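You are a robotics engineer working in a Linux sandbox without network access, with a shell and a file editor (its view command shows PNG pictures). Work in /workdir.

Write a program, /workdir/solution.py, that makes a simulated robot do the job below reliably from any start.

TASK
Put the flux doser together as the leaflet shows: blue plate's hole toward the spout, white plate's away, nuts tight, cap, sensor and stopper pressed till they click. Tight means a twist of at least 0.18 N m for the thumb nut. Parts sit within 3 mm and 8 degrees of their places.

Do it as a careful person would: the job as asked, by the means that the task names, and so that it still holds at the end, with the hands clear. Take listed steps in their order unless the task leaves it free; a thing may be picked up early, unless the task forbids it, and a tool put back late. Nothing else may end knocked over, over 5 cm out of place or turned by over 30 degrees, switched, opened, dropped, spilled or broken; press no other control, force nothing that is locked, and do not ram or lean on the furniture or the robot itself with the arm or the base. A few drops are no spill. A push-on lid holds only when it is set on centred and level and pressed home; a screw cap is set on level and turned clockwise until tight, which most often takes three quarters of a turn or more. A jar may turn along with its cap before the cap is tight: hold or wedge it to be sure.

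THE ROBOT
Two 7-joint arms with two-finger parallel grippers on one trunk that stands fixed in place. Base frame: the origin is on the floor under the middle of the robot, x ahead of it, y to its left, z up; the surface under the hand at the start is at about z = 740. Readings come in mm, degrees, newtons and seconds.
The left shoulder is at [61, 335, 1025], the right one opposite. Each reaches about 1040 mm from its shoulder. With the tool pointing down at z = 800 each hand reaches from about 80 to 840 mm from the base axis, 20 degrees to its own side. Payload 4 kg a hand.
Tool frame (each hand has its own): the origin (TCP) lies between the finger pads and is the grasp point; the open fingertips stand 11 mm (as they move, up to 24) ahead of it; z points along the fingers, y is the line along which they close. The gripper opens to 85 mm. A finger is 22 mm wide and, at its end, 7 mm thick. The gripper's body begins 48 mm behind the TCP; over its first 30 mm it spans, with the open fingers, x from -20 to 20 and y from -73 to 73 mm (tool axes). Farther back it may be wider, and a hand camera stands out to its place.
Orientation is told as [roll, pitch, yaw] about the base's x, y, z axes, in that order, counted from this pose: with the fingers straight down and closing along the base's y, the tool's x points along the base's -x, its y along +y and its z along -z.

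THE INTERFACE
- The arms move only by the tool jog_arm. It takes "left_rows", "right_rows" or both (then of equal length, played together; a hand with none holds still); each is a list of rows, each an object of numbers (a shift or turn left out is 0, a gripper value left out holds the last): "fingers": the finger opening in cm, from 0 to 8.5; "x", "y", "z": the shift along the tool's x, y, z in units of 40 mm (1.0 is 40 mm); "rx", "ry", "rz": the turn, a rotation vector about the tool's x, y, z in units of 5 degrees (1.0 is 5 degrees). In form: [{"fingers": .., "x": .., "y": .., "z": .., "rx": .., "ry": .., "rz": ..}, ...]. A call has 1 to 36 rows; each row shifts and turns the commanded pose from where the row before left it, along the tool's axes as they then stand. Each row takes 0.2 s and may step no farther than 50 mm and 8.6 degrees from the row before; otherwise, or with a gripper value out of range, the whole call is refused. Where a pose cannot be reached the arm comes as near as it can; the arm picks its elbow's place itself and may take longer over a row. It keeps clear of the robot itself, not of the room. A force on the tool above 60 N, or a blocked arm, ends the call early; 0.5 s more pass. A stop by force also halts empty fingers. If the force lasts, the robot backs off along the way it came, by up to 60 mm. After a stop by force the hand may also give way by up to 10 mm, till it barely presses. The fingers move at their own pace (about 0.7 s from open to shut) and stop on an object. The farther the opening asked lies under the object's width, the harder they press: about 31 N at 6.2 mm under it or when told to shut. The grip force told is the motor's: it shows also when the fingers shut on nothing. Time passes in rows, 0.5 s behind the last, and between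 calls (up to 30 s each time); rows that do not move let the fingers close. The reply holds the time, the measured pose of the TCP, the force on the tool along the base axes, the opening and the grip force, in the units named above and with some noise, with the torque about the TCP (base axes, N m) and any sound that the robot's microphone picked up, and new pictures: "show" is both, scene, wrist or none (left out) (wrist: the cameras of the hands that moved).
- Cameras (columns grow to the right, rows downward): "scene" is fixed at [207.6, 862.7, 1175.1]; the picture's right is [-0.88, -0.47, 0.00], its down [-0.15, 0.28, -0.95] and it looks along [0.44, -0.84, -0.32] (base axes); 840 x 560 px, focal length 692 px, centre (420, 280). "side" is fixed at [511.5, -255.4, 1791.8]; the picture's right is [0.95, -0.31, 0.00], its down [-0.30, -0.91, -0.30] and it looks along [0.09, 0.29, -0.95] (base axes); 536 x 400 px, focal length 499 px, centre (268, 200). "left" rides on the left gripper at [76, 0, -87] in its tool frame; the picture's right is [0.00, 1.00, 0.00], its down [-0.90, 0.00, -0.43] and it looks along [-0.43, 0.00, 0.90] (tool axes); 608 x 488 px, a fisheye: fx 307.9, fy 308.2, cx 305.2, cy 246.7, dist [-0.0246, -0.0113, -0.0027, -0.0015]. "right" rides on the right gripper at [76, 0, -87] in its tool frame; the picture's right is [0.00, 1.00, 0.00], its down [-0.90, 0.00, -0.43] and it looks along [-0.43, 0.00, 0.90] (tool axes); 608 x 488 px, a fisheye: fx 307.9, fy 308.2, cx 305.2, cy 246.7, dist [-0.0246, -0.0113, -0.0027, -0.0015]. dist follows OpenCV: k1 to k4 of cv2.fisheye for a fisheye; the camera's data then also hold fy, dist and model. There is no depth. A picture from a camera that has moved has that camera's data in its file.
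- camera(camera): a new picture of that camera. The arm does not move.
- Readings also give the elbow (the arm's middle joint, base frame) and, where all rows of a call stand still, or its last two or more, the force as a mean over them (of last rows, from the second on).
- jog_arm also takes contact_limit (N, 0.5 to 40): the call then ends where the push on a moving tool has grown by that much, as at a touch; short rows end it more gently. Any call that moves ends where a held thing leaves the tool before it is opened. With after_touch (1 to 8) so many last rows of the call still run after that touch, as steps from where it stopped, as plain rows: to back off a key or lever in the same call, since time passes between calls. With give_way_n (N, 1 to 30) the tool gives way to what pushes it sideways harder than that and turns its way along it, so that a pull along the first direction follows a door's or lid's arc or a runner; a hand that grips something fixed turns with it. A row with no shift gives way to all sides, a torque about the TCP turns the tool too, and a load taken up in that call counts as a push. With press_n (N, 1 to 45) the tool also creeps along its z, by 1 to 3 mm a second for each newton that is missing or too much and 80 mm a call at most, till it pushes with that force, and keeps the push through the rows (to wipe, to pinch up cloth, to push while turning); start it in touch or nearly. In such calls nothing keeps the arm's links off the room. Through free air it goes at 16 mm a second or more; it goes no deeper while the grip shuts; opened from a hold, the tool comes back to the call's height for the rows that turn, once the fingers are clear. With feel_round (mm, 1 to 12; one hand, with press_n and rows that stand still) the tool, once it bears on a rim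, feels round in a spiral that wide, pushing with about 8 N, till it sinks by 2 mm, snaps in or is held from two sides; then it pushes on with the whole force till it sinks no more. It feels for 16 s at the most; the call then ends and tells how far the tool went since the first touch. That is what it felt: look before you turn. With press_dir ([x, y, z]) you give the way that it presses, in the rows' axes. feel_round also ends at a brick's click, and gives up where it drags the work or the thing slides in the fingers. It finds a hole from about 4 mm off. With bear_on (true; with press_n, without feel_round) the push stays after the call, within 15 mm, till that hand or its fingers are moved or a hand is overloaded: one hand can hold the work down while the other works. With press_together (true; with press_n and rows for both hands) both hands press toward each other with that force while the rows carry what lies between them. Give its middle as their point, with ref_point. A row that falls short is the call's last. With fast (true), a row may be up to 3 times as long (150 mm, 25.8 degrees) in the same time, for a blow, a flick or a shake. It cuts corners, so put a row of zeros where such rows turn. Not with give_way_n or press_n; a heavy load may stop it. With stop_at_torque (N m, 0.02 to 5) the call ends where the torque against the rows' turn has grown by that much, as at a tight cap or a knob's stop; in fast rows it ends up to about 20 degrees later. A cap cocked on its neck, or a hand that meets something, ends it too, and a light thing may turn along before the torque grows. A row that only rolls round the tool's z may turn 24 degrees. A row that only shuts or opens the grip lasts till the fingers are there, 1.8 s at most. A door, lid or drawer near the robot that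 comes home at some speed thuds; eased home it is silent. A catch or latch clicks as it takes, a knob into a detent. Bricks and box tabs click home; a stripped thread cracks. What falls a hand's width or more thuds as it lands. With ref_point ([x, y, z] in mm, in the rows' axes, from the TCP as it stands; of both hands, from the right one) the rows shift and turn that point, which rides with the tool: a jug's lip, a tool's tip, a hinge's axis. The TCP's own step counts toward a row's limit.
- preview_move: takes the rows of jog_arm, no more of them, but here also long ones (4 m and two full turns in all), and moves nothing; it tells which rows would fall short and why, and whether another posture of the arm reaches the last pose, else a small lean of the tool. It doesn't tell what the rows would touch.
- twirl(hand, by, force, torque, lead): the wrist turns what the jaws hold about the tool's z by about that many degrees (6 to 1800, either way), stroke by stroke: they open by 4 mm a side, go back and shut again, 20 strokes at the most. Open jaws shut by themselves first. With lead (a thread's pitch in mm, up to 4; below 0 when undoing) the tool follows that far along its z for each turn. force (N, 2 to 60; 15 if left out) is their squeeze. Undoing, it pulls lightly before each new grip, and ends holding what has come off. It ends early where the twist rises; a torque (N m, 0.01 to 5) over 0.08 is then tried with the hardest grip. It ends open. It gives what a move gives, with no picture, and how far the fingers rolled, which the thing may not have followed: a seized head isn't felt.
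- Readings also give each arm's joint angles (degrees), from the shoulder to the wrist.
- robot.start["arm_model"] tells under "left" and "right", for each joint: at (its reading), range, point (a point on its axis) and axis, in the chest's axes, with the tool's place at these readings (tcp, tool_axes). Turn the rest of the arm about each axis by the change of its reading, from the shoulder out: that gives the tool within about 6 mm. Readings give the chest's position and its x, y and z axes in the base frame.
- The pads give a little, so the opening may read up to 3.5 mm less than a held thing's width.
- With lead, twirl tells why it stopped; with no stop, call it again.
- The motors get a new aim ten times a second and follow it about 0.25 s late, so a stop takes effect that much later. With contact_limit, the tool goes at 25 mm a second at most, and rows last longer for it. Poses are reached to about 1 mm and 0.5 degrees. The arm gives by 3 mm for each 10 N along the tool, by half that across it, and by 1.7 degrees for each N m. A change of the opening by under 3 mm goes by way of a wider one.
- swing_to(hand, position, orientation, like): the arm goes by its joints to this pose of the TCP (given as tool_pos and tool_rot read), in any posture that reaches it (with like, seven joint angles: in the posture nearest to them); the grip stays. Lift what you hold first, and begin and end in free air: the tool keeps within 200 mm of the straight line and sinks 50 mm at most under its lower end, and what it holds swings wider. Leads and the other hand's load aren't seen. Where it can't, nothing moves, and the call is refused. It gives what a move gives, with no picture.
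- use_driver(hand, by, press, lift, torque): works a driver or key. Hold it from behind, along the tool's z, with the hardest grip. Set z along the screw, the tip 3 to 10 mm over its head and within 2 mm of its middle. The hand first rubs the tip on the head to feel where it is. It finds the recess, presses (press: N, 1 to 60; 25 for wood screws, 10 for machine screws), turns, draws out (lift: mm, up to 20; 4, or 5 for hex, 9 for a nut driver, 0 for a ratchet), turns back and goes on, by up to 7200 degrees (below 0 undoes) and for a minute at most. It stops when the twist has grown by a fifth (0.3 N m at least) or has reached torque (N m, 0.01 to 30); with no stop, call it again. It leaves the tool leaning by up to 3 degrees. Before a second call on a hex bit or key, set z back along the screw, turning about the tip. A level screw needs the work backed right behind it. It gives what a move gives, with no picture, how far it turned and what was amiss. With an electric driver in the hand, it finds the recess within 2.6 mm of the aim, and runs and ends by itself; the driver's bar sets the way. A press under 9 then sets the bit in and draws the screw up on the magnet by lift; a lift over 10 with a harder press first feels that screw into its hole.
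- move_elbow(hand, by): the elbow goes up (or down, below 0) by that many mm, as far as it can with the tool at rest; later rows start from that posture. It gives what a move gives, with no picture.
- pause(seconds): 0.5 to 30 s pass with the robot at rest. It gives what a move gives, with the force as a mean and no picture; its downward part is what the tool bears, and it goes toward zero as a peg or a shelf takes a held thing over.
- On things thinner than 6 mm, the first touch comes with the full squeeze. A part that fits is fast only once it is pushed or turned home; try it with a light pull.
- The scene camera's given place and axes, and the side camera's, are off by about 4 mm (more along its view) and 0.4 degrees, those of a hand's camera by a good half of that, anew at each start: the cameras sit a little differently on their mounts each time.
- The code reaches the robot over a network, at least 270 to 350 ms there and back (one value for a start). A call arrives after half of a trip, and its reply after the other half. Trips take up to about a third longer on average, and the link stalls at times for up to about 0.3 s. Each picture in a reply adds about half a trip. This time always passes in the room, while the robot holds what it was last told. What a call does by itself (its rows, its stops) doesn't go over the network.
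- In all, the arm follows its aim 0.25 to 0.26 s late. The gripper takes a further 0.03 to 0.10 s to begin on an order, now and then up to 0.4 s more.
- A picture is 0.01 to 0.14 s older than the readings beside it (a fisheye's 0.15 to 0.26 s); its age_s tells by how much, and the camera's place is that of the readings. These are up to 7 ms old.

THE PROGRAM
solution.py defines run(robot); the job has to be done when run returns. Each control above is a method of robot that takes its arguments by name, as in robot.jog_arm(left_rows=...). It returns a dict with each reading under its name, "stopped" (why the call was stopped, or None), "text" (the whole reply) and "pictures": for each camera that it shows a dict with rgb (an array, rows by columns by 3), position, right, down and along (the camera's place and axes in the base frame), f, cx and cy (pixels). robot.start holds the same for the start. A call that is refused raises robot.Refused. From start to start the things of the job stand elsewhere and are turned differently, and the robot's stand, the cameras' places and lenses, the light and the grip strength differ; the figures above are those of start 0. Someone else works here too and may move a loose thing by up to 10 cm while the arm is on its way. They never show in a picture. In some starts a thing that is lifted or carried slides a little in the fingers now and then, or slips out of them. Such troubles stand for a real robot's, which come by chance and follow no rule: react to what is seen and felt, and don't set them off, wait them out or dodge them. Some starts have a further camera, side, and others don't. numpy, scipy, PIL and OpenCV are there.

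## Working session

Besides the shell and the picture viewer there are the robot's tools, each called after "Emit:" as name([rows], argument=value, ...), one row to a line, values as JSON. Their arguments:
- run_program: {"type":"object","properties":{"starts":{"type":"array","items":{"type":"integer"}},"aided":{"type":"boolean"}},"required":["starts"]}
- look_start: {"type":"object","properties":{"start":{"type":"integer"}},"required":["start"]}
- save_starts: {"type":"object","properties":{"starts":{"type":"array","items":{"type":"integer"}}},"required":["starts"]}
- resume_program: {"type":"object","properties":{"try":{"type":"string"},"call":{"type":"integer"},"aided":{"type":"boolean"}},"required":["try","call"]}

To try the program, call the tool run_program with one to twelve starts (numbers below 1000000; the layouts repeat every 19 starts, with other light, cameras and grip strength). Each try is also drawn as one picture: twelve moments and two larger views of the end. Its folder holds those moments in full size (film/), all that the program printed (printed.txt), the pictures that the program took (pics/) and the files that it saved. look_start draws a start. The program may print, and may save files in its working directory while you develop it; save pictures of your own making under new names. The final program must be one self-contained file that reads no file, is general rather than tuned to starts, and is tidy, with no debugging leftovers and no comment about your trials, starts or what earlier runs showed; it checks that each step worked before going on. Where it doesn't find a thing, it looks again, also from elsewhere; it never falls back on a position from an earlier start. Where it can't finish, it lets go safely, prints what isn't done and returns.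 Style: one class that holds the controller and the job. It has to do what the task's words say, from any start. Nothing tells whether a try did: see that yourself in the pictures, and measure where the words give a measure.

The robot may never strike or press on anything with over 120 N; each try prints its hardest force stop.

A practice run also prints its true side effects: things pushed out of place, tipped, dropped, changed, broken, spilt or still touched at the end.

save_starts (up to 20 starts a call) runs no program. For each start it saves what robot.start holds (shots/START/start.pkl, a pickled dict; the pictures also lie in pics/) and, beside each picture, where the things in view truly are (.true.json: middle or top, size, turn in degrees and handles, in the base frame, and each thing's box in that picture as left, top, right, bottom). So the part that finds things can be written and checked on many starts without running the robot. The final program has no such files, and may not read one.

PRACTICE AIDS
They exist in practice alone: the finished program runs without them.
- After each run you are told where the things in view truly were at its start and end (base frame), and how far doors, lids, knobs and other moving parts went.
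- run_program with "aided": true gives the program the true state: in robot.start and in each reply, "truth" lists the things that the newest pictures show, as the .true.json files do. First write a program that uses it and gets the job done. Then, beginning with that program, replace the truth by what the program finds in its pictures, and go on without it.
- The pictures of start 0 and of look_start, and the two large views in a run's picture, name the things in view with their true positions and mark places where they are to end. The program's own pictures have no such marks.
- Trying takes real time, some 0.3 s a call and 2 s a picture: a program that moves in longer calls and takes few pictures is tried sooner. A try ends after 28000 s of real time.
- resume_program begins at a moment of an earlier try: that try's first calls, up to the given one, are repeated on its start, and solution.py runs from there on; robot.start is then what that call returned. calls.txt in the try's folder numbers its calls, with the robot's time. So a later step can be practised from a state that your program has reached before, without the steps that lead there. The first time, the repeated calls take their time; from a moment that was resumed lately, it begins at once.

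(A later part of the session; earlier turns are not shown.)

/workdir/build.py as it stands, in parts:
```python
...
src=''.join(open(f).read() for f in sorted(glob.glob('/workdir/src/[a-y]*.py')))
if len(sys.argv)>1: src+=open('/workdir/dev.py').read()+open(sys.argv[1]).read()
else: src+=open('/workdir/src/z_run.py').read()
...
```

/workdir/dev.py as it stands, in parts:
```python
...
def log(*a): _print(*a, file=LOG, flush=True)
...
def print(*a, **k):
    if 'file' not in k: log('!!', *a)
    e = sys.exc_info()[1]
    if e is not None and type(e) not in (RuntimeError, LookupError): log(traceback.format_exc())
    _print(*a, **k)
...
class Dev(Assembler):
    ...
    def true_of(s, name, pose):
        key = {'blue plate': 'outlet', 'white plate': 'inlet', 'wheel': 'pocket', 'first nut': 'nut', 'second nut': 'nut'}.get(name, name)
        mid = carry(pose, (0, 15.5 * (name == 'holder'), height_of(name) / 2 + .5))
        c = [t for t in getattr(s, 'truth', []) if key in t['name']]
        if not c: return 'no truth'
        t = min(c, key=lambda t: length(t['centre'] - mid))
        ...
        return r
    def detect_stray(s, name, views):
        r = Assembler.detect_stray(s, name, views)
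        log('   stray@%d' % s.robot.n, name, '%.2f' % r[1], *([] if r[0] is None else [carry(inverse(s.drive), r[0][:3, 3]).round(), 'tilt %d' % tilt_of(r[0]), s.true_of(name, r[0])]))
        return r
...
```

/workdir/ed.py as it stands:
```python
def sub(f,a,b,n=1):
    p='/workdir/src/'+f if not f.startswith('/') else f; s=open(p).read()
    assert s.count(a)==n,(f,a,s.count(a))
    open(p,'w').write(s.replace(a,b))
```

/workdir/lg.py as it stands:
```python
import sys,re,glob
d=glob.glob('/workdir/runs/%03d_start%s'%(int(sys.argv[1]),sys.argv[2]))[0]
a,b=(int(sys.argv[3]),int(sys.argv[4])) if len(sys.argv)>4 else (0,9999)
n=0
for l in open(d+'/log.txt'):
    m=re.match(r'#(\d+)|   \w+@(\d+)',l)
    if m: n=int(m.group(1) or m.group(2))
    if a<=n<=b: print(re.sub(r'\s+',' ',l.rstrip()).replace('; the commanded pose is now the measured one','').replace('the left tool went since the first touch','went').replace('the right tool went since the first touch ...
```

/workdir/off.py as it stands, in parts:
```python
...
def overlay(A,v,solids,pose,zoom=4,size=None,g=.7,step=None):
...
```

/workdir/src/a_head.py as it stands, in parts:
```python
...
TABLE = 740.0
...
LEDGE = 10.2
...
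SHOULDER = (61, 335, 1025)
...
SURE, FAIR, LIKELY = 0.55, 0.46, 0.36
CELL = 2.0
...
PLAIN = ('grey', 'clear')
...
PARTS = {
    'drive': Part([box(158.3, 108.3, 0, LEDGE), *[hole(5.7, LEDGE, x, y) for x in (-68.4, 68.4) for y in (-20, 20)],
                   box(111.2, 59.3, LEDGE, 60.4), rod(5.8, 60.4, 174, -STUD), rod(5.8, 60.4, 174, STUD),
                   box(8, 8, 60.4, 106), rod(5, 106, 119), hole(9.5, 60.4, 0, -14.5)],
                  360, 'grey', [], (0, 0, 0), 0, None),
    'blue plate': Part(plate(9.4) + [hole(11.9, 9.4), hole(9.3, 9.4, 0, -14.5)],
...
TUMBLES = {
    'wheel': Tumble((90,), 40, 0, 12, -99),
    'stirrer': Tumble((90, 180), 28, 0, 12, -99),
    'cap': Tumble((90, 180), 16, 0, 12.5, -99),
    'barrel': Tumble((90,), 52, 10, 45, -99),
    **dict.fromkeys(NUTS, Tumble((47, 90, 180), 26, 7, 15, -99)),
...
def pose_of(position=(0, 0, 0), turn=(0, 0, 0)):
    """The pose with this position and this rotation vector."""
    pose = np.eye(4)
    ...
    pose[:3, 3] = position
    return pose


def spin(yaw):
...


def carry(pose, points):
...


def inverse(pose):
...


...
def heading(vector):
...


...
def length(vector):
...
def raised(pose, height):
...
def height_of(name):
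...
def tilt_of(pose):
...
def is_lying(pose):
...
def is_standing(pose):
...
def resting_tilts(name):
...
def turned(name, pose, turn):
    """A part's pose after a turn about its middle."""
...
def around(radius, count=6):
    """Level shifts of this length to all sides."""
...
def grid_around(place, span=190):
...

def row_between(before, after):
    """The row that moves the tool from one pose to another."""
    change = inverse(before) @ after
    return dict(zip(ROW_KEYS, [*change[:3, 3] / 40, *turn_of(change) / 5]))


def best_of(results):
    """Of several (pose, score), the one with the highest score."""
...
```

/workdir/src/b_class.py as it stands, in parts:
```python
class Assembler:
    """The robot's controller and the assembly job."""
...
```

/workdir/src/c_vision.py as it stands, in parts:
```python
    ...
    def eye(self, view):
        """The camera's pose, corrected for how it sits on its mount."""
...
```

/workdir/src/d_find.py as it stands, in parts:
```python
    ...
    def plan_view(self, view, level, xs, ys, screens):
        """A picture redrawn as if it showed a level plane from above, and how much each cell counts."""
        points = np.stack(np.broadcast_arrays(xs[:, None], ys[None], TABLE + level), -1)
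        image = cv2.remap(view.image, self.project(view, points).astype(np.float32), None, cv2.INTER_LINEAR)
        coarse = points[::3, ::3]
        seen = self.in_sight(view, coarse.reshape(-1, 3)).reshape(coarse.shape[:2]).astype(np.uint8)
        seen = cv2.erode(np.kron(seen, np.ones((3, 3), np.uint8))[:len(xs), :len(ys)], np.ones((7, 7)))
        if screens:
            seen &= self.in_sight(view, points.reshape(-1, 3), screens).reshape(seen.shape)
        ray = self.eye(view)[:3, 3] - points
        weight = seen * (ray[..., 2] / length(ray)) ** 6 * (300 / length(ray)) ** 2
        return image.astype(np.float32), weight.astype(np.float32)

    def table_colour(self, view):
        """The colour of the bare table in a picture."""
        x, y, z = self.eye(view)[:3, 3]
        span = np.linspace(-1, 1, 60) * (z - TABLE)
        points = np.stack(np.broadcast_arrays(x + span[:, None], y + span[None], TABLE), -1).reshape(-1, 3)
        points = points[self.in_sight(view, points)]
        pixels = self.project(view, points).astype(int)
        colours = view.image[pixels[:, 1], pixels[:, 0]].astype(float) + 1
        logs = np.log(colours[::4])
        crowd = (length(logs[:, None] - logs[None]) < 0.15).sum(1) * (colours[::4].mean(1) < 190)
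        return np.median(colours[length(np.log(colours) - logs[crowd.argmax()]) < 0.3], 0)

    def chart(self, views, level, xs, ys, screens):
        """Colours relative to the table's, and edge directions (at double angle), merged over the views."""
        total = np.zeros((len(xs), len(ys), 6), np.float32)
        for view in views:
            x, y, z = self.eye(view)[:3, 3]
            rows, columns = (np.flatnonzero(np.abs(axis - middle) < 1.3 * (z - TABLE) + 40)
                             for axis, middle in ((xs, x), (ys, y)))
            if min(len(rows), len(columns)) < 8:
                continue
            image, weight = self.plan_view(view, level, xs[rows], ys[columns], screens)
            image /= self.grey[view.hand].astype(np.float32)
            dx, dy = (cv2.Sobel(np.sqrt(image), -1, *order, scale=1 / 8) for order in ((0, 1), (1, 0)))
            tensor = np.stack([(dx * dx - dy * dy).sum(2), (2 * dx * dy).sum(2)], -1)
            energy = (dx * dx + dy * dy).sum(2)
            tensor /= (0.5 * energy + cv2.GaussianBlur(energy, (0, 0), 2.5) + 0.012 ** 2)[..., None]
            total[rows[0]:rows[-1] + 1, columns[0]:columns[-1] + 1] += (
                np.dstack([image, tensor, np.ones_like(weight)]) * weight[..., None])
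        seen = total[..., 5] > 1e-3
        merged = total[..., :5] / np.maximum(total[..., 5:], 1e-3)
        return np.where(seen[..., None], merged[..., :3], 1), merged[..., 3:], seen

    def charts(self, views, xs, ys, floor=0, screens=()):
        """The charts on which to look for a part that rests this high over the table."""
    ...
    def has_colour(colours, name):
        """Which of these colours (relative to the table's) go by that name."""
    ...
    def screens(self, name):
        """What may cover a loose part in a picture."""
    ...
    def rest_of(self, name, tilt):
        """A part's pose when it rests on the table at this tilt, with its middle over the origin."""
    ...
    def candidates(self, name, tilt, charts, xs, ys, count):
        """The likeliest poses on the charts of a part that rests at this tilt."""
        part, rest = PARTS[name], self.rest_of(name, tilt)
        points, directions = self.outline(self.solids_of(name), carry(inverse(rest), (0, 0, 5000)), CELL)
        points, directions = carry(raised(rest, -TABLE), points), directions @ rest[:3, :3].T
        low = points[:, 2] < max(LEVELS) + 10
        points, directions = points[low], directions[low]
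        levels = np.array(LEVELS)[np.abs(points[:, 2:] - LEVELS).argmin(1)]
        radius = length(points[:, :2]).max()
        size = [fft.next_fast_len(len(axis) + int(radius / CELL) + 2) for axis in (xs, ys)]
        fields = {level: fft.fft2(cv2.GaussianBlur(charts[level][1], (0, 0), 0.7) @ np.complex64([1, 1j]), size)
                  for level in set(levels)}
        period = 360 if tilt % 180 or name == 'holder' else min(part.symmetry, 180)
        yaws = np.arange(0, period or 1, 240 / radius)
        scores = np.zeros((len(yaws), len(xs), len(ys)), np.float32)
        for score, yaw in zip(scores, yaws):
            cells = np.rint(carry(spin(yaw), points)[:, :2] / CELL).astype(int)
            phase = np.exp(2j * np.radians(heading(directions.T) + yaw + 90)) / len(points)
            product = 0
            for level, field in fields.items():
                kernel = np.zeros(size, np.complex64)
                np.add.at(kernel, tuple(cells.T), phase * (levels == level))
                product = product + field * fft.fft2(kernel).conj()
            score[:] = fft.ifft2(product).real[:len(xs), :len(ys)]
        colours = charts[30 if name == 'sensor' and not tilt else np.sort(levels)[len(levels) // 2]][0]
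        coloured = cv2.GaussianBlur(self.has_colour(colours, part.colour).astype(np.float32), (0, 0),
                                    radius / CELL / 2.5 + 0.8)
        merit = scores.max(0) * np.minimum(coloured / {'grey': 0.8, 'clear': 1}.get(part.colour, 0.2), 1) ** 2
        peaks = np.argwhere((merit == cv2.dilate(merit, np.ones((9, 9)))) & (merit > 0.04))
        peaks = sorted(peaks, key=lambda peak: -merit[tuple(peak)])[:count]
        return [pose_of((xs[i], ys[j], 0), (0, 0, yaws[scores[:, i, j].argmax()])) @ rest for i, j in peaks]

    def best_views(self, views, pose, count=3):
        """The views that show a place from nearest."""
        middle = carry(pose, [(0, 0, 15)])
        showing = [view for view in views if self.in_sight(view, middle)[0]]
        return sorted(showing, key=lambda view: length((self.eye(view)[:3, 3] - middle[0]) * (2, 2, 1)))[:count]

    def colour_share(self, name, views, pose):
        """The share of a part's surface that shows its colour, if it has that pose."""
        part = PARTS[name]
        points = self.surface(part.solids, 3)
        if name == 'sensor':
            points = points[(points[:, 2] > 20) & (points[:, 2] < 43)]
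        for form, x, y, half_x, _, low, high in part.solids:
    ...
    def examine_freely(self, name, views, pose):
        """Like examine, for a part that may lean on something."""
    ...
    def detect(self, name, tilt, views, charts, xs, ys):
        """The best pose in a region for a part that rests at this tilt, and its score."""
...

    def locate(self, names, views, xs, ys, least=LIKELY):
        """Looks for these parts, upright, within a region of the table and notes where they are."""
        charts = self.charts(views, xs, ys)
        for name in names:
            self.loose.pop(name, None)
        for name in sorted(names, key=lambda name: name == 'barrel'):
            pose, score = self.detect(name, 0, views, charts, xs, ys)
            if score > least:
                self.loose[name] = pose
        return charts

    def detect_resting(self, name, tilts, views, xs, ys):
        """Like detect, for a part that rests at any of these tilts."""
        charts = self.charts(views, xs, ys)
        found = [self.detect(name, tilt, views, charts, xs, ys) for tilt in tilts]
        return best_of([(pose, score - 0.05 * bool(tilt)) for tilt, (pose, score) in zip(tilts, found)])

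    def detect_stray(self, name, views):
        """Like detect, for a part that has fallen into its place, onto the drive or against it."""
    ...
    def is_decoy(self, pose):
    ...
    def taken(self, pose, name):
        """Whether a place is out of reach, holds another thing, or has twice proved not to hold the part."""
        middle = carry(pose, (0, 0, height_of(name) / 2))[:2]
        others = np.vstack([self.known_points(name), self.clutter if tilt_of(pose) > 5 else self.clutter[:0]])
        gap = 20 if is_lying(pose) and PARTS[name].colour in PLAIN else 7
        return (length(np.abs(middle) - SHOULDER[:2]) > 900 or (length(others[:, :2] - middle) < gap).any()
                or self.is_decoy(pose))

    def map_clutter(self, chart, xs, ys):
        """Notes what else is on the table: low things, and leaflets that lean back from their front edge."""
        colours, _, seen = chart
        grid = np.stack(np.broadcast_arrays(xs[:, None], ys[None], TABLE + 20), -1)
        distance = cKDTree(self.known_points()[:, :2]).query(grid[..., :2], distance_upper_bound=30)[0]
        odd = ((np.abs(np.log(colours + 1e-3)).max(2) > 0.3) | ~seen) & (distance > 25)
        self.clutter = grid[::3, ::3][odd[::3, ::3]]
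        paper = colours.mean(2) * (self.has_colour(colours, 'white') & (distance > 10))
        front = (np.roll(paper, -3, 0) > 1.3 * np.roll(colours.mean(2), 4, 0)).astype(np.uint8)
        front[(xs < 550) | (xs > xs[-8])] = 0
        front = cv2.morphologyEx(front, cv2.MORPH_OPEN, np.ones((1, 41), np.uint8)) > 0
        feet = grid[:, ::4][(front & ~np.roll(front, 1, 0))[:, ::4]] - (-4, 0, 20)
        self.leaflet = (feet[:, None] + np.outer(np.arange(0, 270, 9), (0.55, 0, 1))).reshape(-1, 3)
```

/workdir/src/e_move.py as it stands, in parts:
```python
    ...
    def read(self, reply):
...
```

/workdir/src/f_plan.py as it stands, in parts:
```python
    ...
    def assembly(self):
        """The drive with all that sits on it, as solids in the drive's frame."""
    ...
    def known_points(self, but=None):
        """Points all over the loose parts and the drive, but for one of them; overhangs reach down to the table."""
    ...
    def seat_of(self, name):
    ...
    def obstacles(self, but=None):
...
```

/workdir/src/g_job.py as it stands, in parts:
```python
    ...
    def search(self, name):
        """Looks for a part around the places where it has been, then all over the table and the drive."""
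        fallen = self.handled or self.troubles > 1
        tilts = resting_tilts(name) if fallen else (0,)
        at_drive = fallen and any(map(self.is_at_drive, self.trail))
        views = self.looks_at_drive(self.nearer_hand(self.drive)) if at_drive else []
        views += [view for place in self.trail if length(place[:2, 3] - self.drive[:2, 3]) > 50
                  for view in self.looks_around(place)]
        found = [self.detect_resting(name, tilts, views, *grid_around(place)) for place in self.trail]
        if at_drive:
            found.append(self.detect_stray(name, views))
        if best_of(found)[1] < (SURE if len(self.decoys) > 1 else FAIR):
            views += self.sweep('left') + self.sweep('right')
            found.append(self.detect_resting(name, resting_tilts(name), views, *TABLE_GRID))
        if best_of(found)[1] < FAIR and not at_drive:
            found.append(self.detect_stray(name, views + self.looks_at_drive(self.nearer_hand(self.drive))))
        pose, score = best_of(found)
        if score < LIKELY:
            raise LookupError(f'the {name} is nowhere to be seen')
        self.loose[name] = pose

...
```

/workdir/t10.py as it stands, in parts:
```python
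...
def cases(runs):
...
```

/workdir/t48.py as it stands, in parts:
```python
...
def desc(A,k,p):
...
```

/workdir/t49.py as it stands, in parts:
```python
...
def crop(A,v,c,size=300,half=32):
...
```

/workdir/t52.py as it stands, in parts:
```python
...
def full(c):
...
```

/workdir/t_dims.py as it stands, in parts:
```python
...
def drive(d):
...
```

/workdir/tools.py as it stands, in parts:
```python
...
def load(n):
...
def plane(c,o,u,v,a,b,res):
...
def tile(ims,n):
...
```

View /workdir/o.png

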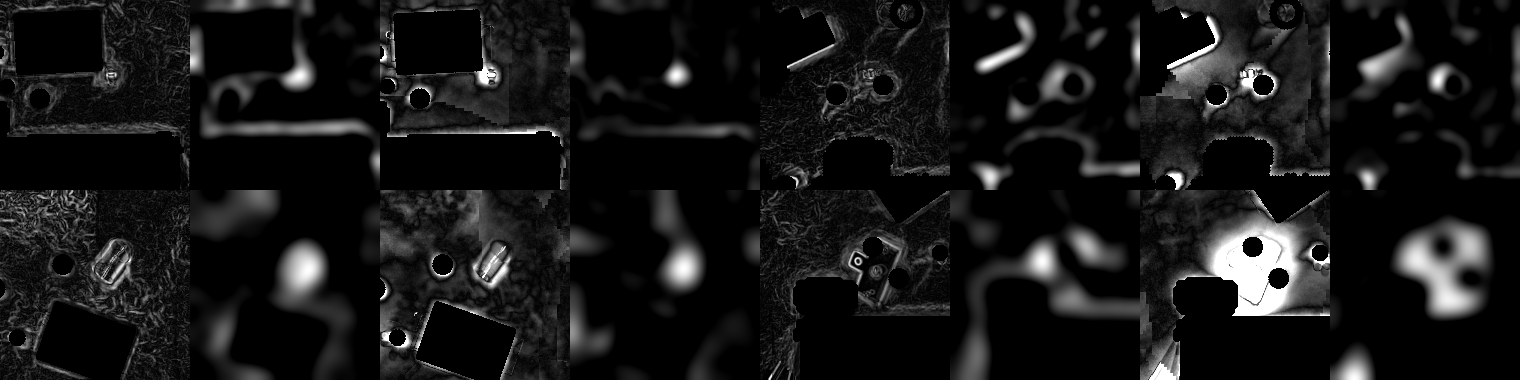

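```bash
cd /workdir && export OMP_NUM_THREADS=1 OPENBLAS_NUM_THREADS=1 && python3 - <<'E'
from ed import sub
sub('a_head.py',"""def row_between(before, after):""","""def blurred(image, radius):
    return cv2.GaussianBlur(image.astype(np.float32), (0, 0), radius)


def peaks_of(merit, least, count):
    \"\"\"The cells of a map's highest peaks.\"\"\"
    peaks = np.argwhere((merit == cv2.dilate(merit, np.ones((9, 9)))) & (merit > least))
    return sorted(peaks, key=lambda peak: -merit[tuple(peak)])[:count]


def row_between(before, after):""")
sub('d_find.py',"""        coloured = cv2.GaussianBlur(self.has_colour(colours, part.colour).astype(np.float32), (0, 0),
                                    radius / CELL / 2.5 + 0.8)
""","""        coloured = blurred(self.has_colour(colours, part.colour), radius / CELL / 2.5 + 0.8)
""")
sub('d_find.py',"cv2.GaussianBlur(energy, (0, 0), 2.5)","blurred(energy, 2.5)")
sub('d_find.py',"""        fields = {level: fft.fft2(cv2.GaussianBlur(charts[level][1], (0, 0), 0.7) @ np.complex64([1, 1j]), size)
                  for level in set(levels)}
""","""        fields = {level: fft.fft2(blurred(charts[level][1], 0.7) @ np.complex64([1, 1j]), size)
                  for level in set(levels)}
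""")
sub('d_find.py',"""        peaks = np.argwhere((merit == cv2.dilate(merit, np.ones((9, 9)))) & (merit > 0.04))
        peaks = sorted(peaks, key=lambda peak: -merit[tuple(peak)])[:count]
        return [pose_of((xs[i], ys[j], 0), (0, 0, yaws[scores[:, i, j].argmax()])) @ rest for i, j in peaks]
""","""        return [pose_of((xs[i], ys[j], 0), (0, 0, yaws[scores[:, i, j].argmax()])) @ rest
                for i, j in peaks_of(merit, 0.04, count)]

    def odd_spots(self, name, chart, xs, ys):
        \"\"\"The places on a chart where something unknown, of about a part's size, stands out from the table.\"\"\"
        colours, _, seen = chart
        known = cKDTree(np.vstack([self.obstacles(name), self.clutter])[:, :2])
        bare = (known.query(plane(xs, ys, 0)[..., :2], distance_upper_bound=9)[0] > 8) & seen
        logs = np.log(colours + 1e-3)
        table = blurred(logs * bare[..., None], 16) / (blurred(bare, 16)[..., None] + 1e-6)
        odd = np.minimum(np.abs(logs - table).max(2), 0.2) * bare
        radius = 3 + PARTS[name].solids[0][3] / CELL / 2
        return [pose_of((xs[i], ys[j], 0)) for i, j in peaks_of(blurred(odd, radius) - blurred(odd, 3 * radius), 0.02, 5)]
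""")
sub('a_head.py',"""def blurred(image, radius):""","""def plane(xs, ys, z):
    \"\"\"The points of a level grid.\"\"\"
    return np.stack(np.broadcast_arrays(xs[:, None], ys[None], z), -1)


def blurred(image, radius):""")
sub('d_find.py',"np.stack(np.broadcast_arrays(xs[:, None], ys[None], TABLE + level), -1)","plane(xs, ys, TABLE + level)")
sub('d_find.py',"np.stack(np.broadcast_arrays(x + span[:, None], y + span[None], TABLE), -1).reshape(-1, 3)","plane(x + span, y + span, TABLE).reshape(-1, 3)")
sub('d_find.py',"np.stack(np.broadcast_arrays(xs[:, None], ys[None], TABLE + 20), -1)","plane(xs, ys, TABLE + 20)")
sub('d_find.py',"""    def locate(self, names""","""    def detect_faint(self, name, views, charts, xs, ys):
        \"\"\"Like detect, for a colourless part on its side, whose outline hardly shows on the charts.\"\"\"
        found, rest = [], self.rest_of(name, 90)
        for spot in self.odd_spots(name, charts[15], xs, ys):
            fit = partial(self.fit, PARTS[name].solids, self.best_views(views, spot @ rest), spread=(6, 6, 0, 0, 0, 15),
                          axes=np.eye(4), screens=self.screens(name))
            pose, _ = best_of([fit(shift @ spot @ spin(yaw) @ rest)
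                               for shift in [np.eye(4)] + around(9, 5) for yaw in range(0, 180, 30)])
            found.append(self.examine(name, views, pose, 4))
            if found[-1][1] > SURE:
                break
        return best_of([result for result in found if not self.is_decoy(result[0])])

    def locate(self, names""")
sub('d_find.py',"""        found = [self.detect(name, tilt, views, charts, xs, ys) for tilt in tilts]
""","""        found = [self.detect_faint(name, views, charts, xs, ys) if tilt == 90 and PARTS[name].colour in PLAIN
                 else self.detect(name, tilt, views, charts, xs, ys) for tilt in tilts]
""")
sub('d_find.py',"""        gap = 20 if is_lying(pose) and PARTS[name].colour in PLAIN else 7
        return (length(np.abs(middle) - SHOULDER[:2]) > 900 or (length(others[:, :2] - middle) < gap).any()
""","""        return (length(np.abs(middle) - SHOULDER[:2]) > 900 or (length(others[:, :2] - middle) < 7).any()
""")
E
cat > t54.py <<'E'
from t52 import *
ims=[]
for c in ((105,151,'stirrer',168,18),(107,141,'stirrer',158,18),(112,178,'barrel',195,18),(112,223,'barrel',238,18),(66, 118, 'stirrer', 125, 15),(78, 96, 'stirrer', 101, 16),(112,138,'barrel',145,18)):
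    A,V,ns,t=full(c); name=c[2]; g=grid_around(pose_of(t['centre']+np.array([40,-30,0]))); t0=time.time()
    ex=A.examine; L=[]
    def examine(*a):
        r=ex(*a); L.append((round(r[1],2),int(length(carry(r[0],(0,0,height_of(name)/2))-t['centre'])))); return r
    A.examine=examine
    p,s=A.detect_faint(name,V,A.charts(V,*g),*g); print(c,'true tilt',t.get('tilt'),L,'%.0fs'%(time.time()-t0))
    if name=='barrel' and t.get('tilt'):
        for v in A.best_views(V,p,3): ims.append(overlay(A,v,PARTS[name].solids,p,None,300,.8))
        for v in A.best_views(V,p,3): ims.append(crop(A,v,np.array(t['centre']),half=50))
cv2.imwrite('o.png',tile(ims,6)[...,::-1])
E
python3 t54.py
```

```text
(105, 151, 'stirrer', 168, 18) true tilt 90 [(0.58, 0)] 5s
(107, 141, 'stirrer', 158, 18) true tilt 90 [(0.56, 1)] 5s
(112, 178, 'barrel', 195, 18) true tilt 90 [(0.62, 1)] 5s
(112, 223, 'barrel', 238, 18) true tilt 90 [(0.66, 1)] 6s
(66, 118, 'stirrer', 125, 15) true tilt 180 [(0.4, 7), (0.52, 274), (0.49, 184), (0.5, 179), (0.24, 241)] 9s
(78, 96, 'stirrer', 101, 16) true tilt 180 [(0.45, 12), (0.36, 133), (0.35, 168), (0.27, 255), (np.float64(0.28), 158)] 13s
(112, 138, 'barrel', 145, 18) true tilt 0 [(np.float64(0.24), 229), (0.33, 3), (np.float64(0.1), 131)] 10s
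```

View /workdir/o.png

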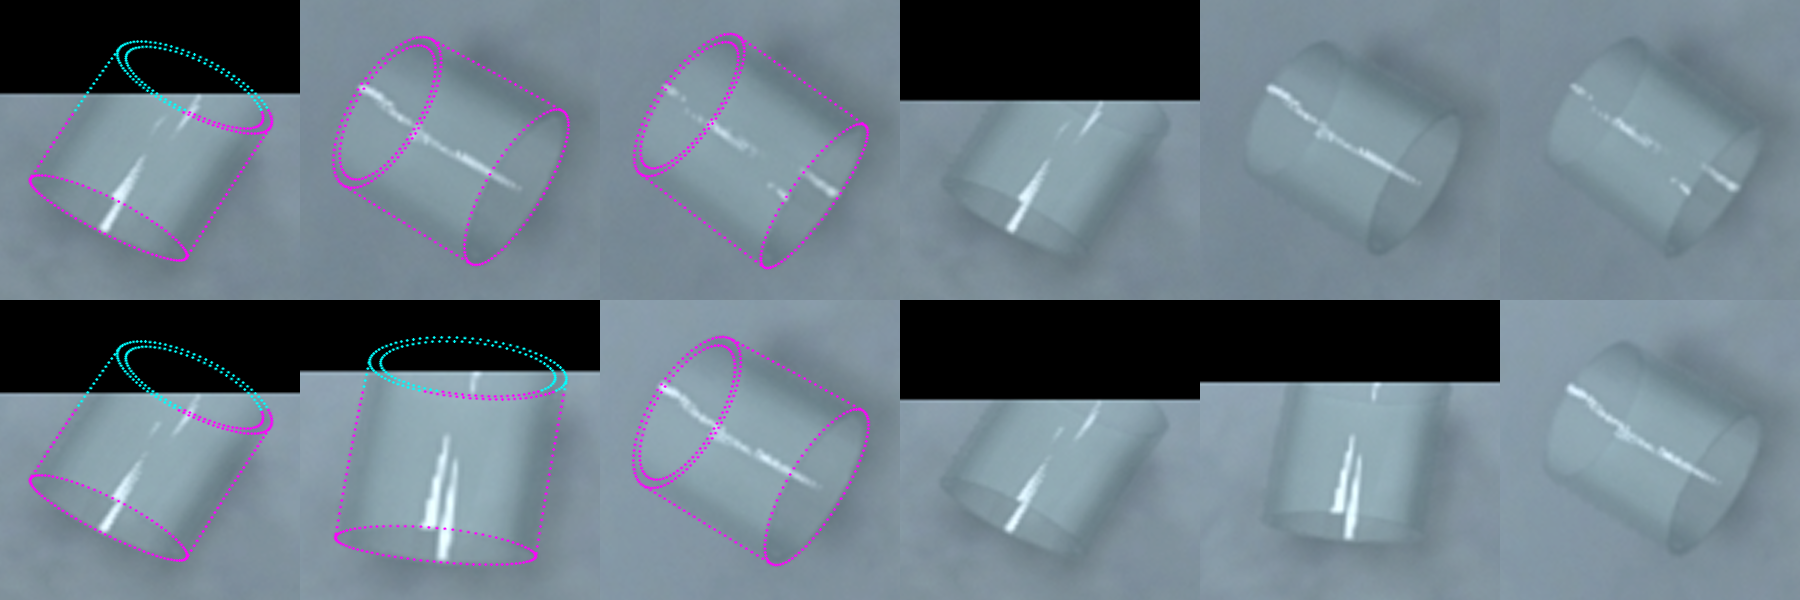

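```bash
cd /workdir && export OMP_NUM_THREADS=1 OPENBLAS_NUM_THREADS=1 && cat > t55.py <<'E'
from t52 import *
ims=[]
C=[c for c,t in pickle.load(open('/tmp/cases.pkl','rb')) if c[2] in('stirrer','barrel')]
for c in C[int(sys.argv[1])::2]:
    A,V,ns,t=full(c); name=c[2]; g=grid_around(pose_of(t['centre']+np.array([40,-30,0]))); t0=time.time()
    ex=A.examine; L=[]
    def examine(*a):
        r=ex(*a); m=carry(r[0],(0,0,height_of(name)/2)); e=int(length(m-t['centre']))
        if r[1]>.38: L.append((round(float(r[1]),2),e,m[:2].round().tolist(),'cl%d'%length(A.clutter[:,:2]-m[:2]).min(),'kn%d'%length(A.obstacles(name)[:,:2]-m[:2]).min(),len(A.best_views(V,r[0]))))
        if r[1]>.42 and e>20: ims.append(overlay(A,A.best_views(V,r[0])[0],PARTS[name].solids,r[0],2.5,250,.8))
        return r
    A.examine=examine; ch=A.charts(V,*g)
    p,s=A.detect_faint(name,V,ch,*g); A.examine=ex; print(c,'true tilt',t.get('tilt'),'up %.2f'%A.detect(name,0,V,ch,*g)[1],L,flush=True)
pickle.dump(ims,open('/tmp/ims%s.pkl'%sys.argv[1],'wb'))
E
(python3 t55.py 0 > o1.txt 2>&1 & python3 t55.py 1 > o2.txt 2>&1; wait); cat o1.txt o2.txt; python3 - <<'E'
from off import *
ims=sum((pickle.load(open(f'/tmp/ims{i}.pkl','rb')) for i in (0,1)),[]); cv2.imwrite('o.png',tile(ims,6)[...,::-1])
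E
```

```text
(66, 118, 'stirrer', 125, 15) true tilt 180 up 0.73 [(0.4, 7, [783.0, 195.0], 'cl52', 'kn59', 1), (0.52, 274, [956.0, -22.0], 'cl14', 'kn28', 1), (0.49, 184, [959.0, 133.0], 'cl49', 'kn29', 2), (0.5, 179, [958.0, 148.0], 'cl37', 'kn31', 1)]
(76, 143, 'barrel', 148, 15) true tilt 0 up 0.58 []
(89, 115, 'stirrer', 123, 17) true tilt 0 up 0.93 [(0.48, 10, [608.0, 193.0], 'cl148', 'kn156', 1)]
(90, 145, 'barrel', 151, 17) true tilt 0 up 0.63 []
(95, 178, 'barrel', 183, 17) true tilt 0 up 0.67 []
(101, 113, 'stirrer', 136, 18) true tilt 0 up 0.74 [(0.38, 7, [663.0, 65.0], 'cl152', 'kn54', 3)]
(105, 151, 'stirrer', 168, 18) true tilt 90 up 0.28 [(0.58, 0, [643.0, 4.0], 'cl124', 'kn28', 3)]
(107, 141, 'stirrer', 158, 18) true tilt 90 up 0.25 [(0.56, 1, [613.0, -193.0], 'cl130', 'kn19', 3)]
(72, 96, 'stirrer', 103, 15) true tilt 180 up 0.65 []
(78, 96, 'stirrer', 101, 16) true tilt 180 up 0.79 [(0.45, 12, [522.0, 323.0], 'cl163', 'kn118', 1)]
(90, 111, 'stirrer', 116, 17) true tilt 0 up 0.73 [(0.43, 8, [713.0, 289.0], 'cl162', 'kn71', 2), (0.43, 142, [642.0, 160.0], 'cl234', 'kn3', 2)]
(93, 144, 'barrel', 166, 17) true tilt 0 up 0.65 [(0.67, 3, [292.0, 46.0], 'cl81', 'kn152', 2)]
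(98, 149, 'barrel', 157, 17) true tilt 0 up 0.59 []
(104, 178, 'stirrer', 194, 18) true tilt 0 up 0.80 []
(106, 202, 'barrel', 217, 18) true tilt 0 up 0.67 []
(112, 178, 'barrel', 195, 18) true tilt 90 up 0.29 [(0.62, 1, [408.0, 24.0], 'cl198', 'kn84', 3)]
```

View /workdir/o.png

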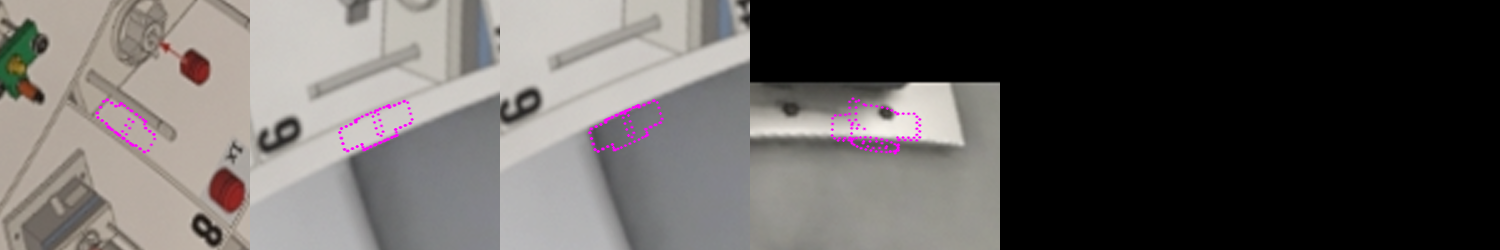

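```bash
cd /workdir && export OMP_NUM_THREADS=1 OPENBLAS_NUM_THREADS=1 && python3 - <<'E'
from ed import sub
sub('d_find.py',"""            found.append(self.examine(name, views, pose, 4))
            if found[-1][1] > SURE:
                break
        return best_of([result for result in found if not self.is_decoy(result[0])])
""","""            pose, score = self.examine(name, views, pose, 4)
            if not self.taken(pose, name):
                found.append((pose, score))
                if score > SURE:
                    break
        return best_of(found)
""")
E
cat x3.py; cat x5.py; python3 lg.py 17 93 144 168 | grep -v "^#" | cut -c1-160; cat > t56.py <<'E'
from t52 import *
from t48 import desc
for c in ((105,151,'stirrer',168,18),(107,141,'stirrer',158,18),(112,178,'barrel',195,18)):
    A,V,ns,t=full(c); name=c[2]; g=grid_around(pose_of(t['centre']+np.array([40,-30,0]))); t0=time.time()
    p,s=A.detect_resting(name,resting_tilts(name),V,*g); t1=time.time(); r,d=desc(A,name,p)
    print(c,round(s,2),round(tilt_of(p)),d,r and r.place is not None and (tilt_of(r.place),[round(heading([-T[2,2],T[2,0]])) for T in (r.pose@r.grip,r.place@r.grip)],r.grip[:3,3].round(1)),'%.0f %.0fs'%(t1-t0,time.time()-t1))
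E
python3 t56.py
```

```text
def topple(A, name, lean):
    if name not in A.loose: A.search(name)
    g = A.plan(name, A.loose[name]) or A.plan_relay(name, A.loose[name])
    if g is None: return True
    A.pick(name, g)
    h = A.held; hand = h.hand
    spots = np.mgrid[420:700:15, -260:261:15].reshape(2, -1).T
    points = A.obstacles(name)
    room = cKDTree(np.vstack([points, A.clutter])[:, :2]).query(spots)[0]
    r = length(spots - np.multiply(SHOULDER[:2], (1, SIDES[hand]))); room[(r > 650) | (r < 420)] = 0
    for spot in spots[np.argsort(-room)][:40]:
        tools = [pose_of((*spot, TABLE + 56 + (name == 'barrel') * 25), (0, 0, yaw)) @ DOWN @ pose_of(turn=(0, lean, 0)) for yaw in range(0, 360, 15)]
        c = [A.stance_cost(hand, t, 50, points, 60) for t in tools]
        if min(c) < 15: break
    A.travel(hand, tools[int(np.argmin(c))]); A.let_go(hand, TABLE + 120)
    A.last_spot = pose_of((*spot, TABLE)); return True
def erect(A, name):
    A.troubles = max(A.troubles, 2)
    if name not in A.loose:
        A.trail = A.trail or [A.last_spot]; A.search(name)
    if tilt_of(A.loose[name]) < 5: return True
    g = A.plan_relay(name, A.loose[name])
    if g is None: log('NO PLAN'); return True
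    A.pick(name, g)
    A.set_down()
    return False
def run(robot):
    A = make(robot)
    try:
        k = int(robot.start['left_tool_pos'][0] * 10 + .5) % 6
        if k > 1: return A.assemble()
        _print('scenario'); Spy.cap = 1000
        A.persist(A.survey)
        for name in (('stopper', 'first nut', 'cap', 'sensor', 'second nut', 'barrel', 'stirrer'), ('cap', 'first nut', 'barrel', 'stopper', 'stirrer', 'sensor'))[k]:
            log('######## topple', name)
            A.persist(partial(topple, A, name, 60))
            _print(name, A.persist(partial(erect, A, name)))
        A.persist(A.withdraw)
    except Exception: traceback.print_exc(file=sys.stdout)
class Clumsy(Dev):
    def jog(s, hand, rows, **options):
        if s.held and s.held.name in s.to_drop and len(rows) > 7 and not options and s.held.seat is not None:
            s.to_drop.remove(s.held.name)
            k = len(rows) - int(s.rng.integers(2, 7))
            log('######## drop', s.held.name, 'at row', k, 'of', len(rows))
            rows = rows[:k] + [dict(rows[k], fingers=(s.held.width + 8) / 10)] + rows[k + 1:k + 3] + [{'fingers': 0}]
            s.read(s.robot.jog_arm(**{hand + '_rows': [{a: float(b) for a, b in r.items()} for r in rows]}))
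            s.reset_goal(hand)
            if s.opening[hand] > 8: s.read(s.robot.jog_arm(**{hand + '_rows': [{'fingers': 0.0}]}))
            s.check_hold()
            return None
        return Dev.jog(s, hand, rows, **options)
def run(robot):
    Spy.cap = 1900
    A = Clumsy(Spy(robot)); A.rng = np.random.default_rng(int(robot.start['left_tool_pos'][0] * 10 + robot.start['right_tool_pos'][2] * 1000))
    A.to_drop = [str(n) for n in A.rng.choice(list(PARTS)[1:], 4, replace=False)]
    try: A.assemble()
    except Timeout: print('timeout')
    except Exception: traceback.print_exc(file=sys.stdout)
!! Trouble: the barrel slipped out of the fingers.
 drive@147 True [ 0.52 -0.37] 0.23 shares [0.66] 0.66 off [-0.2 0.7
 drive@149 True [0.04 0.1 ] 0.03 shares [0.68] 0.68 off [-0.3 0.6
 seated@149 0.32 col 0.62 TRUE barrel off [-272.3 70.6 -94.5] tilt 0
CHECKPOINT barrel True 149 cpu 2
== pick holder 3.9 right [-31. 0. 22. 0. 0. 0.] at [ 702.93 -314.17 740. ] tilt 0
 close@151 [-0.1 -0.03] -0.0 score 0.71 TRUE holder off [0.1 0.1 0. ] tilt 0
 held@155 moved [-0.68 0.41 -0.12] [-0. 0. 0.19] shares 0.61 0.66 TRUE holder off [-0.3 0.6 -0.1] tilt 0 own tilt 0.2
 drive@155 True [ 0.01 -0.04] -0.03 shares [0.59] 0.59 off [-0.3 0.7
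 home [ 573.83 3.65 911.38 -0. -0.1 -109.3 ]
 drive@159 True [0.09 0.32] -0.08 shares [0.6] 0.6 off [-0.4 0.4
 seated@159 0.14 col 0.52 TRUE holder off [ -1. 0.6 -34.9] tilt 5
!! Trouble: the holder does not show on its seat.
 drive@162 True [-0.15 -0.23] 0.07 shares [0.42] 0.42 off [-0.2 0.6
 drive@164 True [0.03 0.32] 0.00 shares [0.43] 0.43 off [-0.3 0.3
 seated@164 0.12 col 0.53 TRUE holder off [ -0.9 0.5 -34.9] tilt 5
 detect@166 holder 0 0.14 [ 811.12 -132.43] TRUE holder off [-249.6 99.8 114. ] tilt 5
 detect@168 holder 0 0.14 [ 830.57 -128.08] TRUE holder off [-238.1 96.1 114. ] tilt 5
(105, 151, 'stirrer', 168, 18) 0.53 90 RELAY l37 w28 lean55 [620  60] (np.float64(0.0), [-35, 55], array([-9.4, -9.4, 22.7])) 8 0s
(107, 141, 'stirrer', 158, 18) 0.51 90 RELAY l53 w28 lean65 [ 455 -225] (np.float64(0.0), [-25, 65], array([-11.7, -11.7,  21.4])) 12 0s
(112, 178, 'barrel', 195, 18) 0.57 90 RELAY r20 w52 lean55 [425  30] (np.float64(0.0), [-35, 55], array([-14.2,   0. ,  37.4])) 6 1s
```

```bash
cd /workdir && export OMP_NUM_THREADS=1 OPENBLAS_NUM_THREADS=1 && python3 - <<'E'
from ed import sub
s=open('src/d_find.py').read()
a=s.index("    def detect_resting(self"); b=s.index("    def map_clutter(self")
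new='''    def detect_faint(self, name, views, charts, xs, ys):
        """Like detect, for a colourless part on its side, whose outline hardly shows on the charts."""
        found, rest = [], self.rest_of(name, 90)
        for spot in self.odd_spots(name, charts[15], xs, ys):
            fit = partial(self.fit, PARTS[name].solids, self.best_views(views, spot @ rest),
                          spread=(6, 6, 0, 0, 0, 15), axes=np.eye(4), screens=self.screens(name))
            pose, _ = best_of([fit(shift @ spot @ spin(yaw) @ rest)
                               for shift in [np.eye(4)] + around(9, 5) for yaw in range(0, 180, 30)])
            pose, score = self.examine(name, views, pose, 4)
            if not self.taken(pose, name):
                found.append((pose, score))
                if score > SURE:
                    break
        return best_of(found)

    def detect_leaning(self, name, views, guesses):
        """Like detect, for a part at any tilt near one of these poses."""
        part, dice = PARTS[name], np.random.default_rng(self.troubles)
        ends = np.outer((0, height_of(name)), (0, 0, 1))
        found, polished = [self.examine_freely(name, views, pose) for pose in guesses], []
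        while found and len(polished) < 4:
            best = best_of(found)
            found = [other for other in found if length(carry(other[0], ends) - carry(best[0], ends)).max() > 14]
            for turn in [12, 70 if name in TUMBLES and part.colour not in PLAIN else 12] * 12:
                guess = turned(name, best[0], dice.normal(0, turn, 3))
                guess[:3, 3] += dice.normal(0, 2 + part.solids[0][3] / 8, 3)
                best = best_of([best, self.examine_freely(name, views, guess)])
            polished.append(best)
        pose, score = best_of([result for result in polished if not self.is_decoy(result[0])])
        if score and is_standing(pose):
            pose = pose_of((*pose[:2, 3], TABLE), (0, 0, heading(pose[:, 0])))
        return pose, score - 0.1

    def detect_on_table(self, name, fallen, views, xs, ys):
        """Like detect, for a part that, if it has fallen, may have tumbled or lie on something low."""
        charts, found = self.charts(views, xs, ys), []
        for tilt in resting_tilts(name) if fallen else (0,):
            if tilt == 90 and PARTS[name].colour in PLAIN:
                pose, score = self.detect_faint(name, views, charts, xs, ys)
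            else:
                pose, score = self.detect(name, tilt, views, charts, xs, ys)
            found.append((pose, score - 0.05 * bool(tilt)))
        if fallen and best_of(found)[1] < SURE:
            poses = [pose for pose in self.candidates(name, 0, charts, xs, ys, 30) if not self.is_foreign(pose[:2, 3])]
            found.append(self.detect_leaning(name, views, [raised(pose, LEDGE) for pose in poses[:3]]))
        return best_of(found)

    def detect_at_drive(self, name, views):
        """Like detect, for a part that has fallen into its place, onto the drive or against it."""
        part, grid = PARTS[name], grid_around(self.drive, 150)
        guesses = [raised(self.seat_of(name), height) for height in range(0, part.entry, 7)]
        for floor in (0, LEDGE, max(solid[6] for solid in self.assembly() if solid[3] > 30)):
            charts = self.charts(views, *grid, floor, self.screens(name))
            for tilt in (0,) if part.colour in PLAIN else resting_tilts(name):
                poses = filter(self.is_at_drive, self.candidates(name, tilt, charts, *grid, 30))
                guesses += [raised(pose, floor) for pose in poses if not self.is_decoy(pose)][:4]
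        return self.detect_leaning(name, views, guesses)

    def is_at_drive(self, pose):
        return length(pose[:2, 3] - self.drive[:2, 3]) < 125

    def is_decoy(self, pose):
        """Whether the part has twice proved not to lie like this."""
        return sum(length(pose[:2, 3] - other[:2, 3]) < 8 and abs(tilt_of(pose) - tilt_of(other)) < 6
                   for other in self.decoys) > 1

    def is_foreign(self, spot, clutter=True):
        """Whether a spot on the table is out of reach or holds a thing that isn't part of the job."""
        return (length(np.abs(spot) - SHOULDER[:2]) > 900
                or clutter and (length(np.vstack([self.clutter, self.leaflet])[:, :2] - spot) < 7).any())

    def taken(self, pose, name):
        """Whether a part cannot be resting on the table in this pose."""
        middle = carry(pose, (0, 0, height_of(name) / 2))[:2]
        return (self.is_foreign(middle, tilt_of(pose) > 5) or self.is_decoy(pose)
                or (length(self.known_points(name)[:, :2] - middle) < 7).any())

'''
s=s[:a]+new+s[b:]
a=s.index("    def detect_faint(self"); b=s.index("    def locate(self")
s=s[:a]+s[b:]
open('src/d_find.py','w').write(s)
sub('g_job.py',"        tilts = resting_tilts(name) if fallen else (0,)\n","")
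sub('g_job.py',"self.detect_resting(name, tilts, views,","self.detect_on_table(name, fallen, views,")
sub('g_job.py',"self.detect_resting(name, resting_tilts(name), views,","self.detect_on_table(name, True, views,")
sub('g_job.py',"self.detect_stray(","self.detect_at_drive(",2)
sub('/workdir/dev.py',"""    def detect_stray(s, name, views):
        r = Assembler.detect_stray(s, name, views)""","""    def detect_faint(s, name, *a):
        r = Assembler.detect_faint(s, name, *a)
        log('   detect@%d' % s.robot.n, name, 'faint %.2f' % r[1], *([] if r[0] is None else [r[0][:2, 3], s.true_of(name, r[0])]))
        return r
    def detect_leaning(s, name, *a):
        r = Assembler.detect_leaning(s, name, *a)""")
E
cat > t57.py <<'E'
from t52 import *
from t48 import desc
C=[(c,t) for c,t in pickle.load(open('/tmp/cases.pkl','rb')) if t['centre'][2]>700]
for c,t in C[int(sys.argv[1])::2]:
    A,V,ns,t=full(c); name=c[2]; g=grid_around(pose_of(t['centre']+np.array([40,-30,0]))); t0=time.time()
    loc=carry(inverse(A.drive),t['centre'])
    if loc[2]>45: continue
    dl=A.detect_leaning; L=[]
    def leaning(*a):
        r=dl(*a); L.append('lean %.2f'%r[1]+('' if r[0] is None else ' e%d'%length(carry(r[0],(0,15.5*(name=='holder'),height_of(name)/2))-t['centre']))); return r
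    A.detect_leaning=leaning
    p,s=A.detect_on_table(name,True,V,*g)
    e=99 if p is None else length(carry(p,(0,15.5*(name=='holder'),height_of(name)/2))-t['centre'])
    if L or e>4: print(c,loc.round(),'tilt',t.get('tilt'),'=> %.2f e%d'%(s,e),p is not None and int(tilt_of(p)),L,'%.0fs'%(time.time()-t0),desc(A,name,p)[1] if e<6 else '',flush=True)
E
(python3 t57.py 0 > o1.txt 2>&1 & python3 t57.py 1 > o2.txt 2>&1; wait); cat o1.txt o2.txt
```

```text
(95, 51, 'blue plate', 58, 17) [275. 129.   5.] tilt 0 => 0.29 e24 25 ['lean 0.29 e24'] 2s 
(97, 288, 'second nut', 296, 17) [ 19. -51.  25.] tilt 90 => 0.55 e1 98 ['lean 0.55 e1'] 12s DRAG l19 [433  65]
(103, 50, 'blue plate', 66, 18) [123. -34.  12.] tilt 7 => 0.57 e7 0 [] 1s 
(105, 151, 'stirrer', 168, 18) [-101.   72.   14.] tilt 90 => 0.53 e0 89 ['lean 0.17 e27'] 25s RELAY l37 w28 lean55 [620  60]
(106, 97, 'housing', 115, 18) [ -12. -113.   17.] tilt 11 => 0.67 e0 9 ['lean 0.67 e0'] 20s RELAY r1 w54 lean0 [395 105]
(110, 125, 'cap', 140, 18) [ 53. -43.  19.] tilt 0 => 0.59 e0 1 ['lean 0.59 e0'] 5s RELAY l29 w16 lean8 [575 240]
(111, 49, 'blue plate', 65, 18) [-97.  74.  11.] tilt 166 => 0.75 e0 13 ['lean 0.75 e0'] 19s RELAY l1 w54 lean0 [380   0]
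(90, 355, 'sensor', 362, 17) [40. 65. 10.] tilt 93 => 0.08 e44 128 ['lean 0.08 e44'] 3s 
(91, 242, 'second nut', 251, 17) [-99. 126.  14.] tilt 143 => 0.63 e0 146 ['lean 0.63 e0'] 12s RELAY l45 w26 lean120 [506 -86]
(95, 92, 'housing', 101, 17) [117.  19.  12.] tilt 167 => 0.73 e1 14 ['lean 0.73 e1'] 15s RELAY l4 w38 lean0 [440  75]
(98, 176, 'holder', 184, 17) [ 128. -182.   17.] tilt 13 => 0.73 e1 13 ['lean 0.73 e1'] 8s RELAY r9 w54 lean0 [ 470 -210]
(103, 209, 'holder', 232, 18) [-178.  -98.   21.] tilt 161 => 0.68 e1 19 ['lean 0.68 e1'] 26s RELAY r3 w54 lean0 [ 545 -150]
(107, 141, 'stirrer', 158, 18) [-60. 266.  14.] tilt 90 => 0.51 e1 89 ['lean 0.23 e61'] 20s RELAY l53 w28 lean65 [ 455 -225]
(108, 113, 'white plate', 130, 18) [-29.  91.  10.] tilt 174 => 0.46 e5 5 ['lean 0.46 e5'] 27s RELAY r24 w46 lean16 [530 150]
```

```bash
cd /workdir && awk 'length>120{print FILENAME":"FNR": "$0}' src/*.py
```

```text
src/a_head.py:112:                         360, 'white', across(0, -15, 15) + [(0, 0, yaw, RING, 11) for yaw in (60, 90, 120, 240, 270, 300)],
src/d_find.py:119:         return [pose_of((xs[i], ys[j], 0)) for i, j in peaks_of(blurred(odd, radius) - blurred(odd, 3 * radius), 0.02, 5)]
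src/d_find.py:138:             showing = carry(pose, points[~self.hidden(part.solids, points, carry(inverse(pose), self.eye(view)[:3, 3]))])
src/d_find.py:141:                 found.append(self.has_colour(view.image[pixels[:, 1], pixels[:, 0]] / self.grey[view.hand], part.colour))
src/d_find.py:163:         return share * min(1, self.colour_share(name, views, pose) / COLOURS[part.colour][4]) ** 2 * min(1, showing / 0.4)
src/f_plan.py:14:             overhangs = [(*solid[:5], 0, solid[5]) for solid in self.assembly() if solid[2] > 30 and solid[6] > solid[5]]
src/f_plan.py:68:                 grip = edge @ pose_of(turn=(0, lean, 0)) @ pose_of((np.copysign(aside, lean), 0, -self.fingertip(width)))
src/f_plan.py:89:             costs[(covered < 4) | (taking < 0) | (leaving < -6) | (carry(frame, corners)[..., 2].min(1) < floor)] = np.inf
src/f_plan.py:126:                         best = Grasp(cost + picking + placing, hand, grip, width, start, inverse(self.drive) @ seat, None)
src/f_plan.py:181:             ways = [pose[:2, 2], -pose[:2, 2]] if height_of(name) > 20 else [pose[:2, 1], -pose[:2, 1], pose[:2, 2], -pose[:2, 2]]
src/g_job.py:91:             pose, share = best_of([self.fit(solids, [view], guess, (4, 4, 0, 0, 0, 3), (8, 6, 4, 2.5, 1.5), screens=screens)
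src/g_job.py:116:         return max(self.fit(part.solids, [view], raised(self.seat_of(name), height), (1, 1, 0.5, 0, 0, 2), (3, 2, 1.5))[1]
src/g_job.py:182:             pose, share = best_of([self.fit(part.solids, [view], guess, (3, 0.5, 3, 0.3, 5, turn), (8, 4, 2.5, 1.5), view.tool)
src/g_job.py:310:             self.jog(hand, [centring, {'fingers': 2.3}] + [{'z': lead / 40, 'rz': step / 5}] * count, stop_at_torque=0.22)
```

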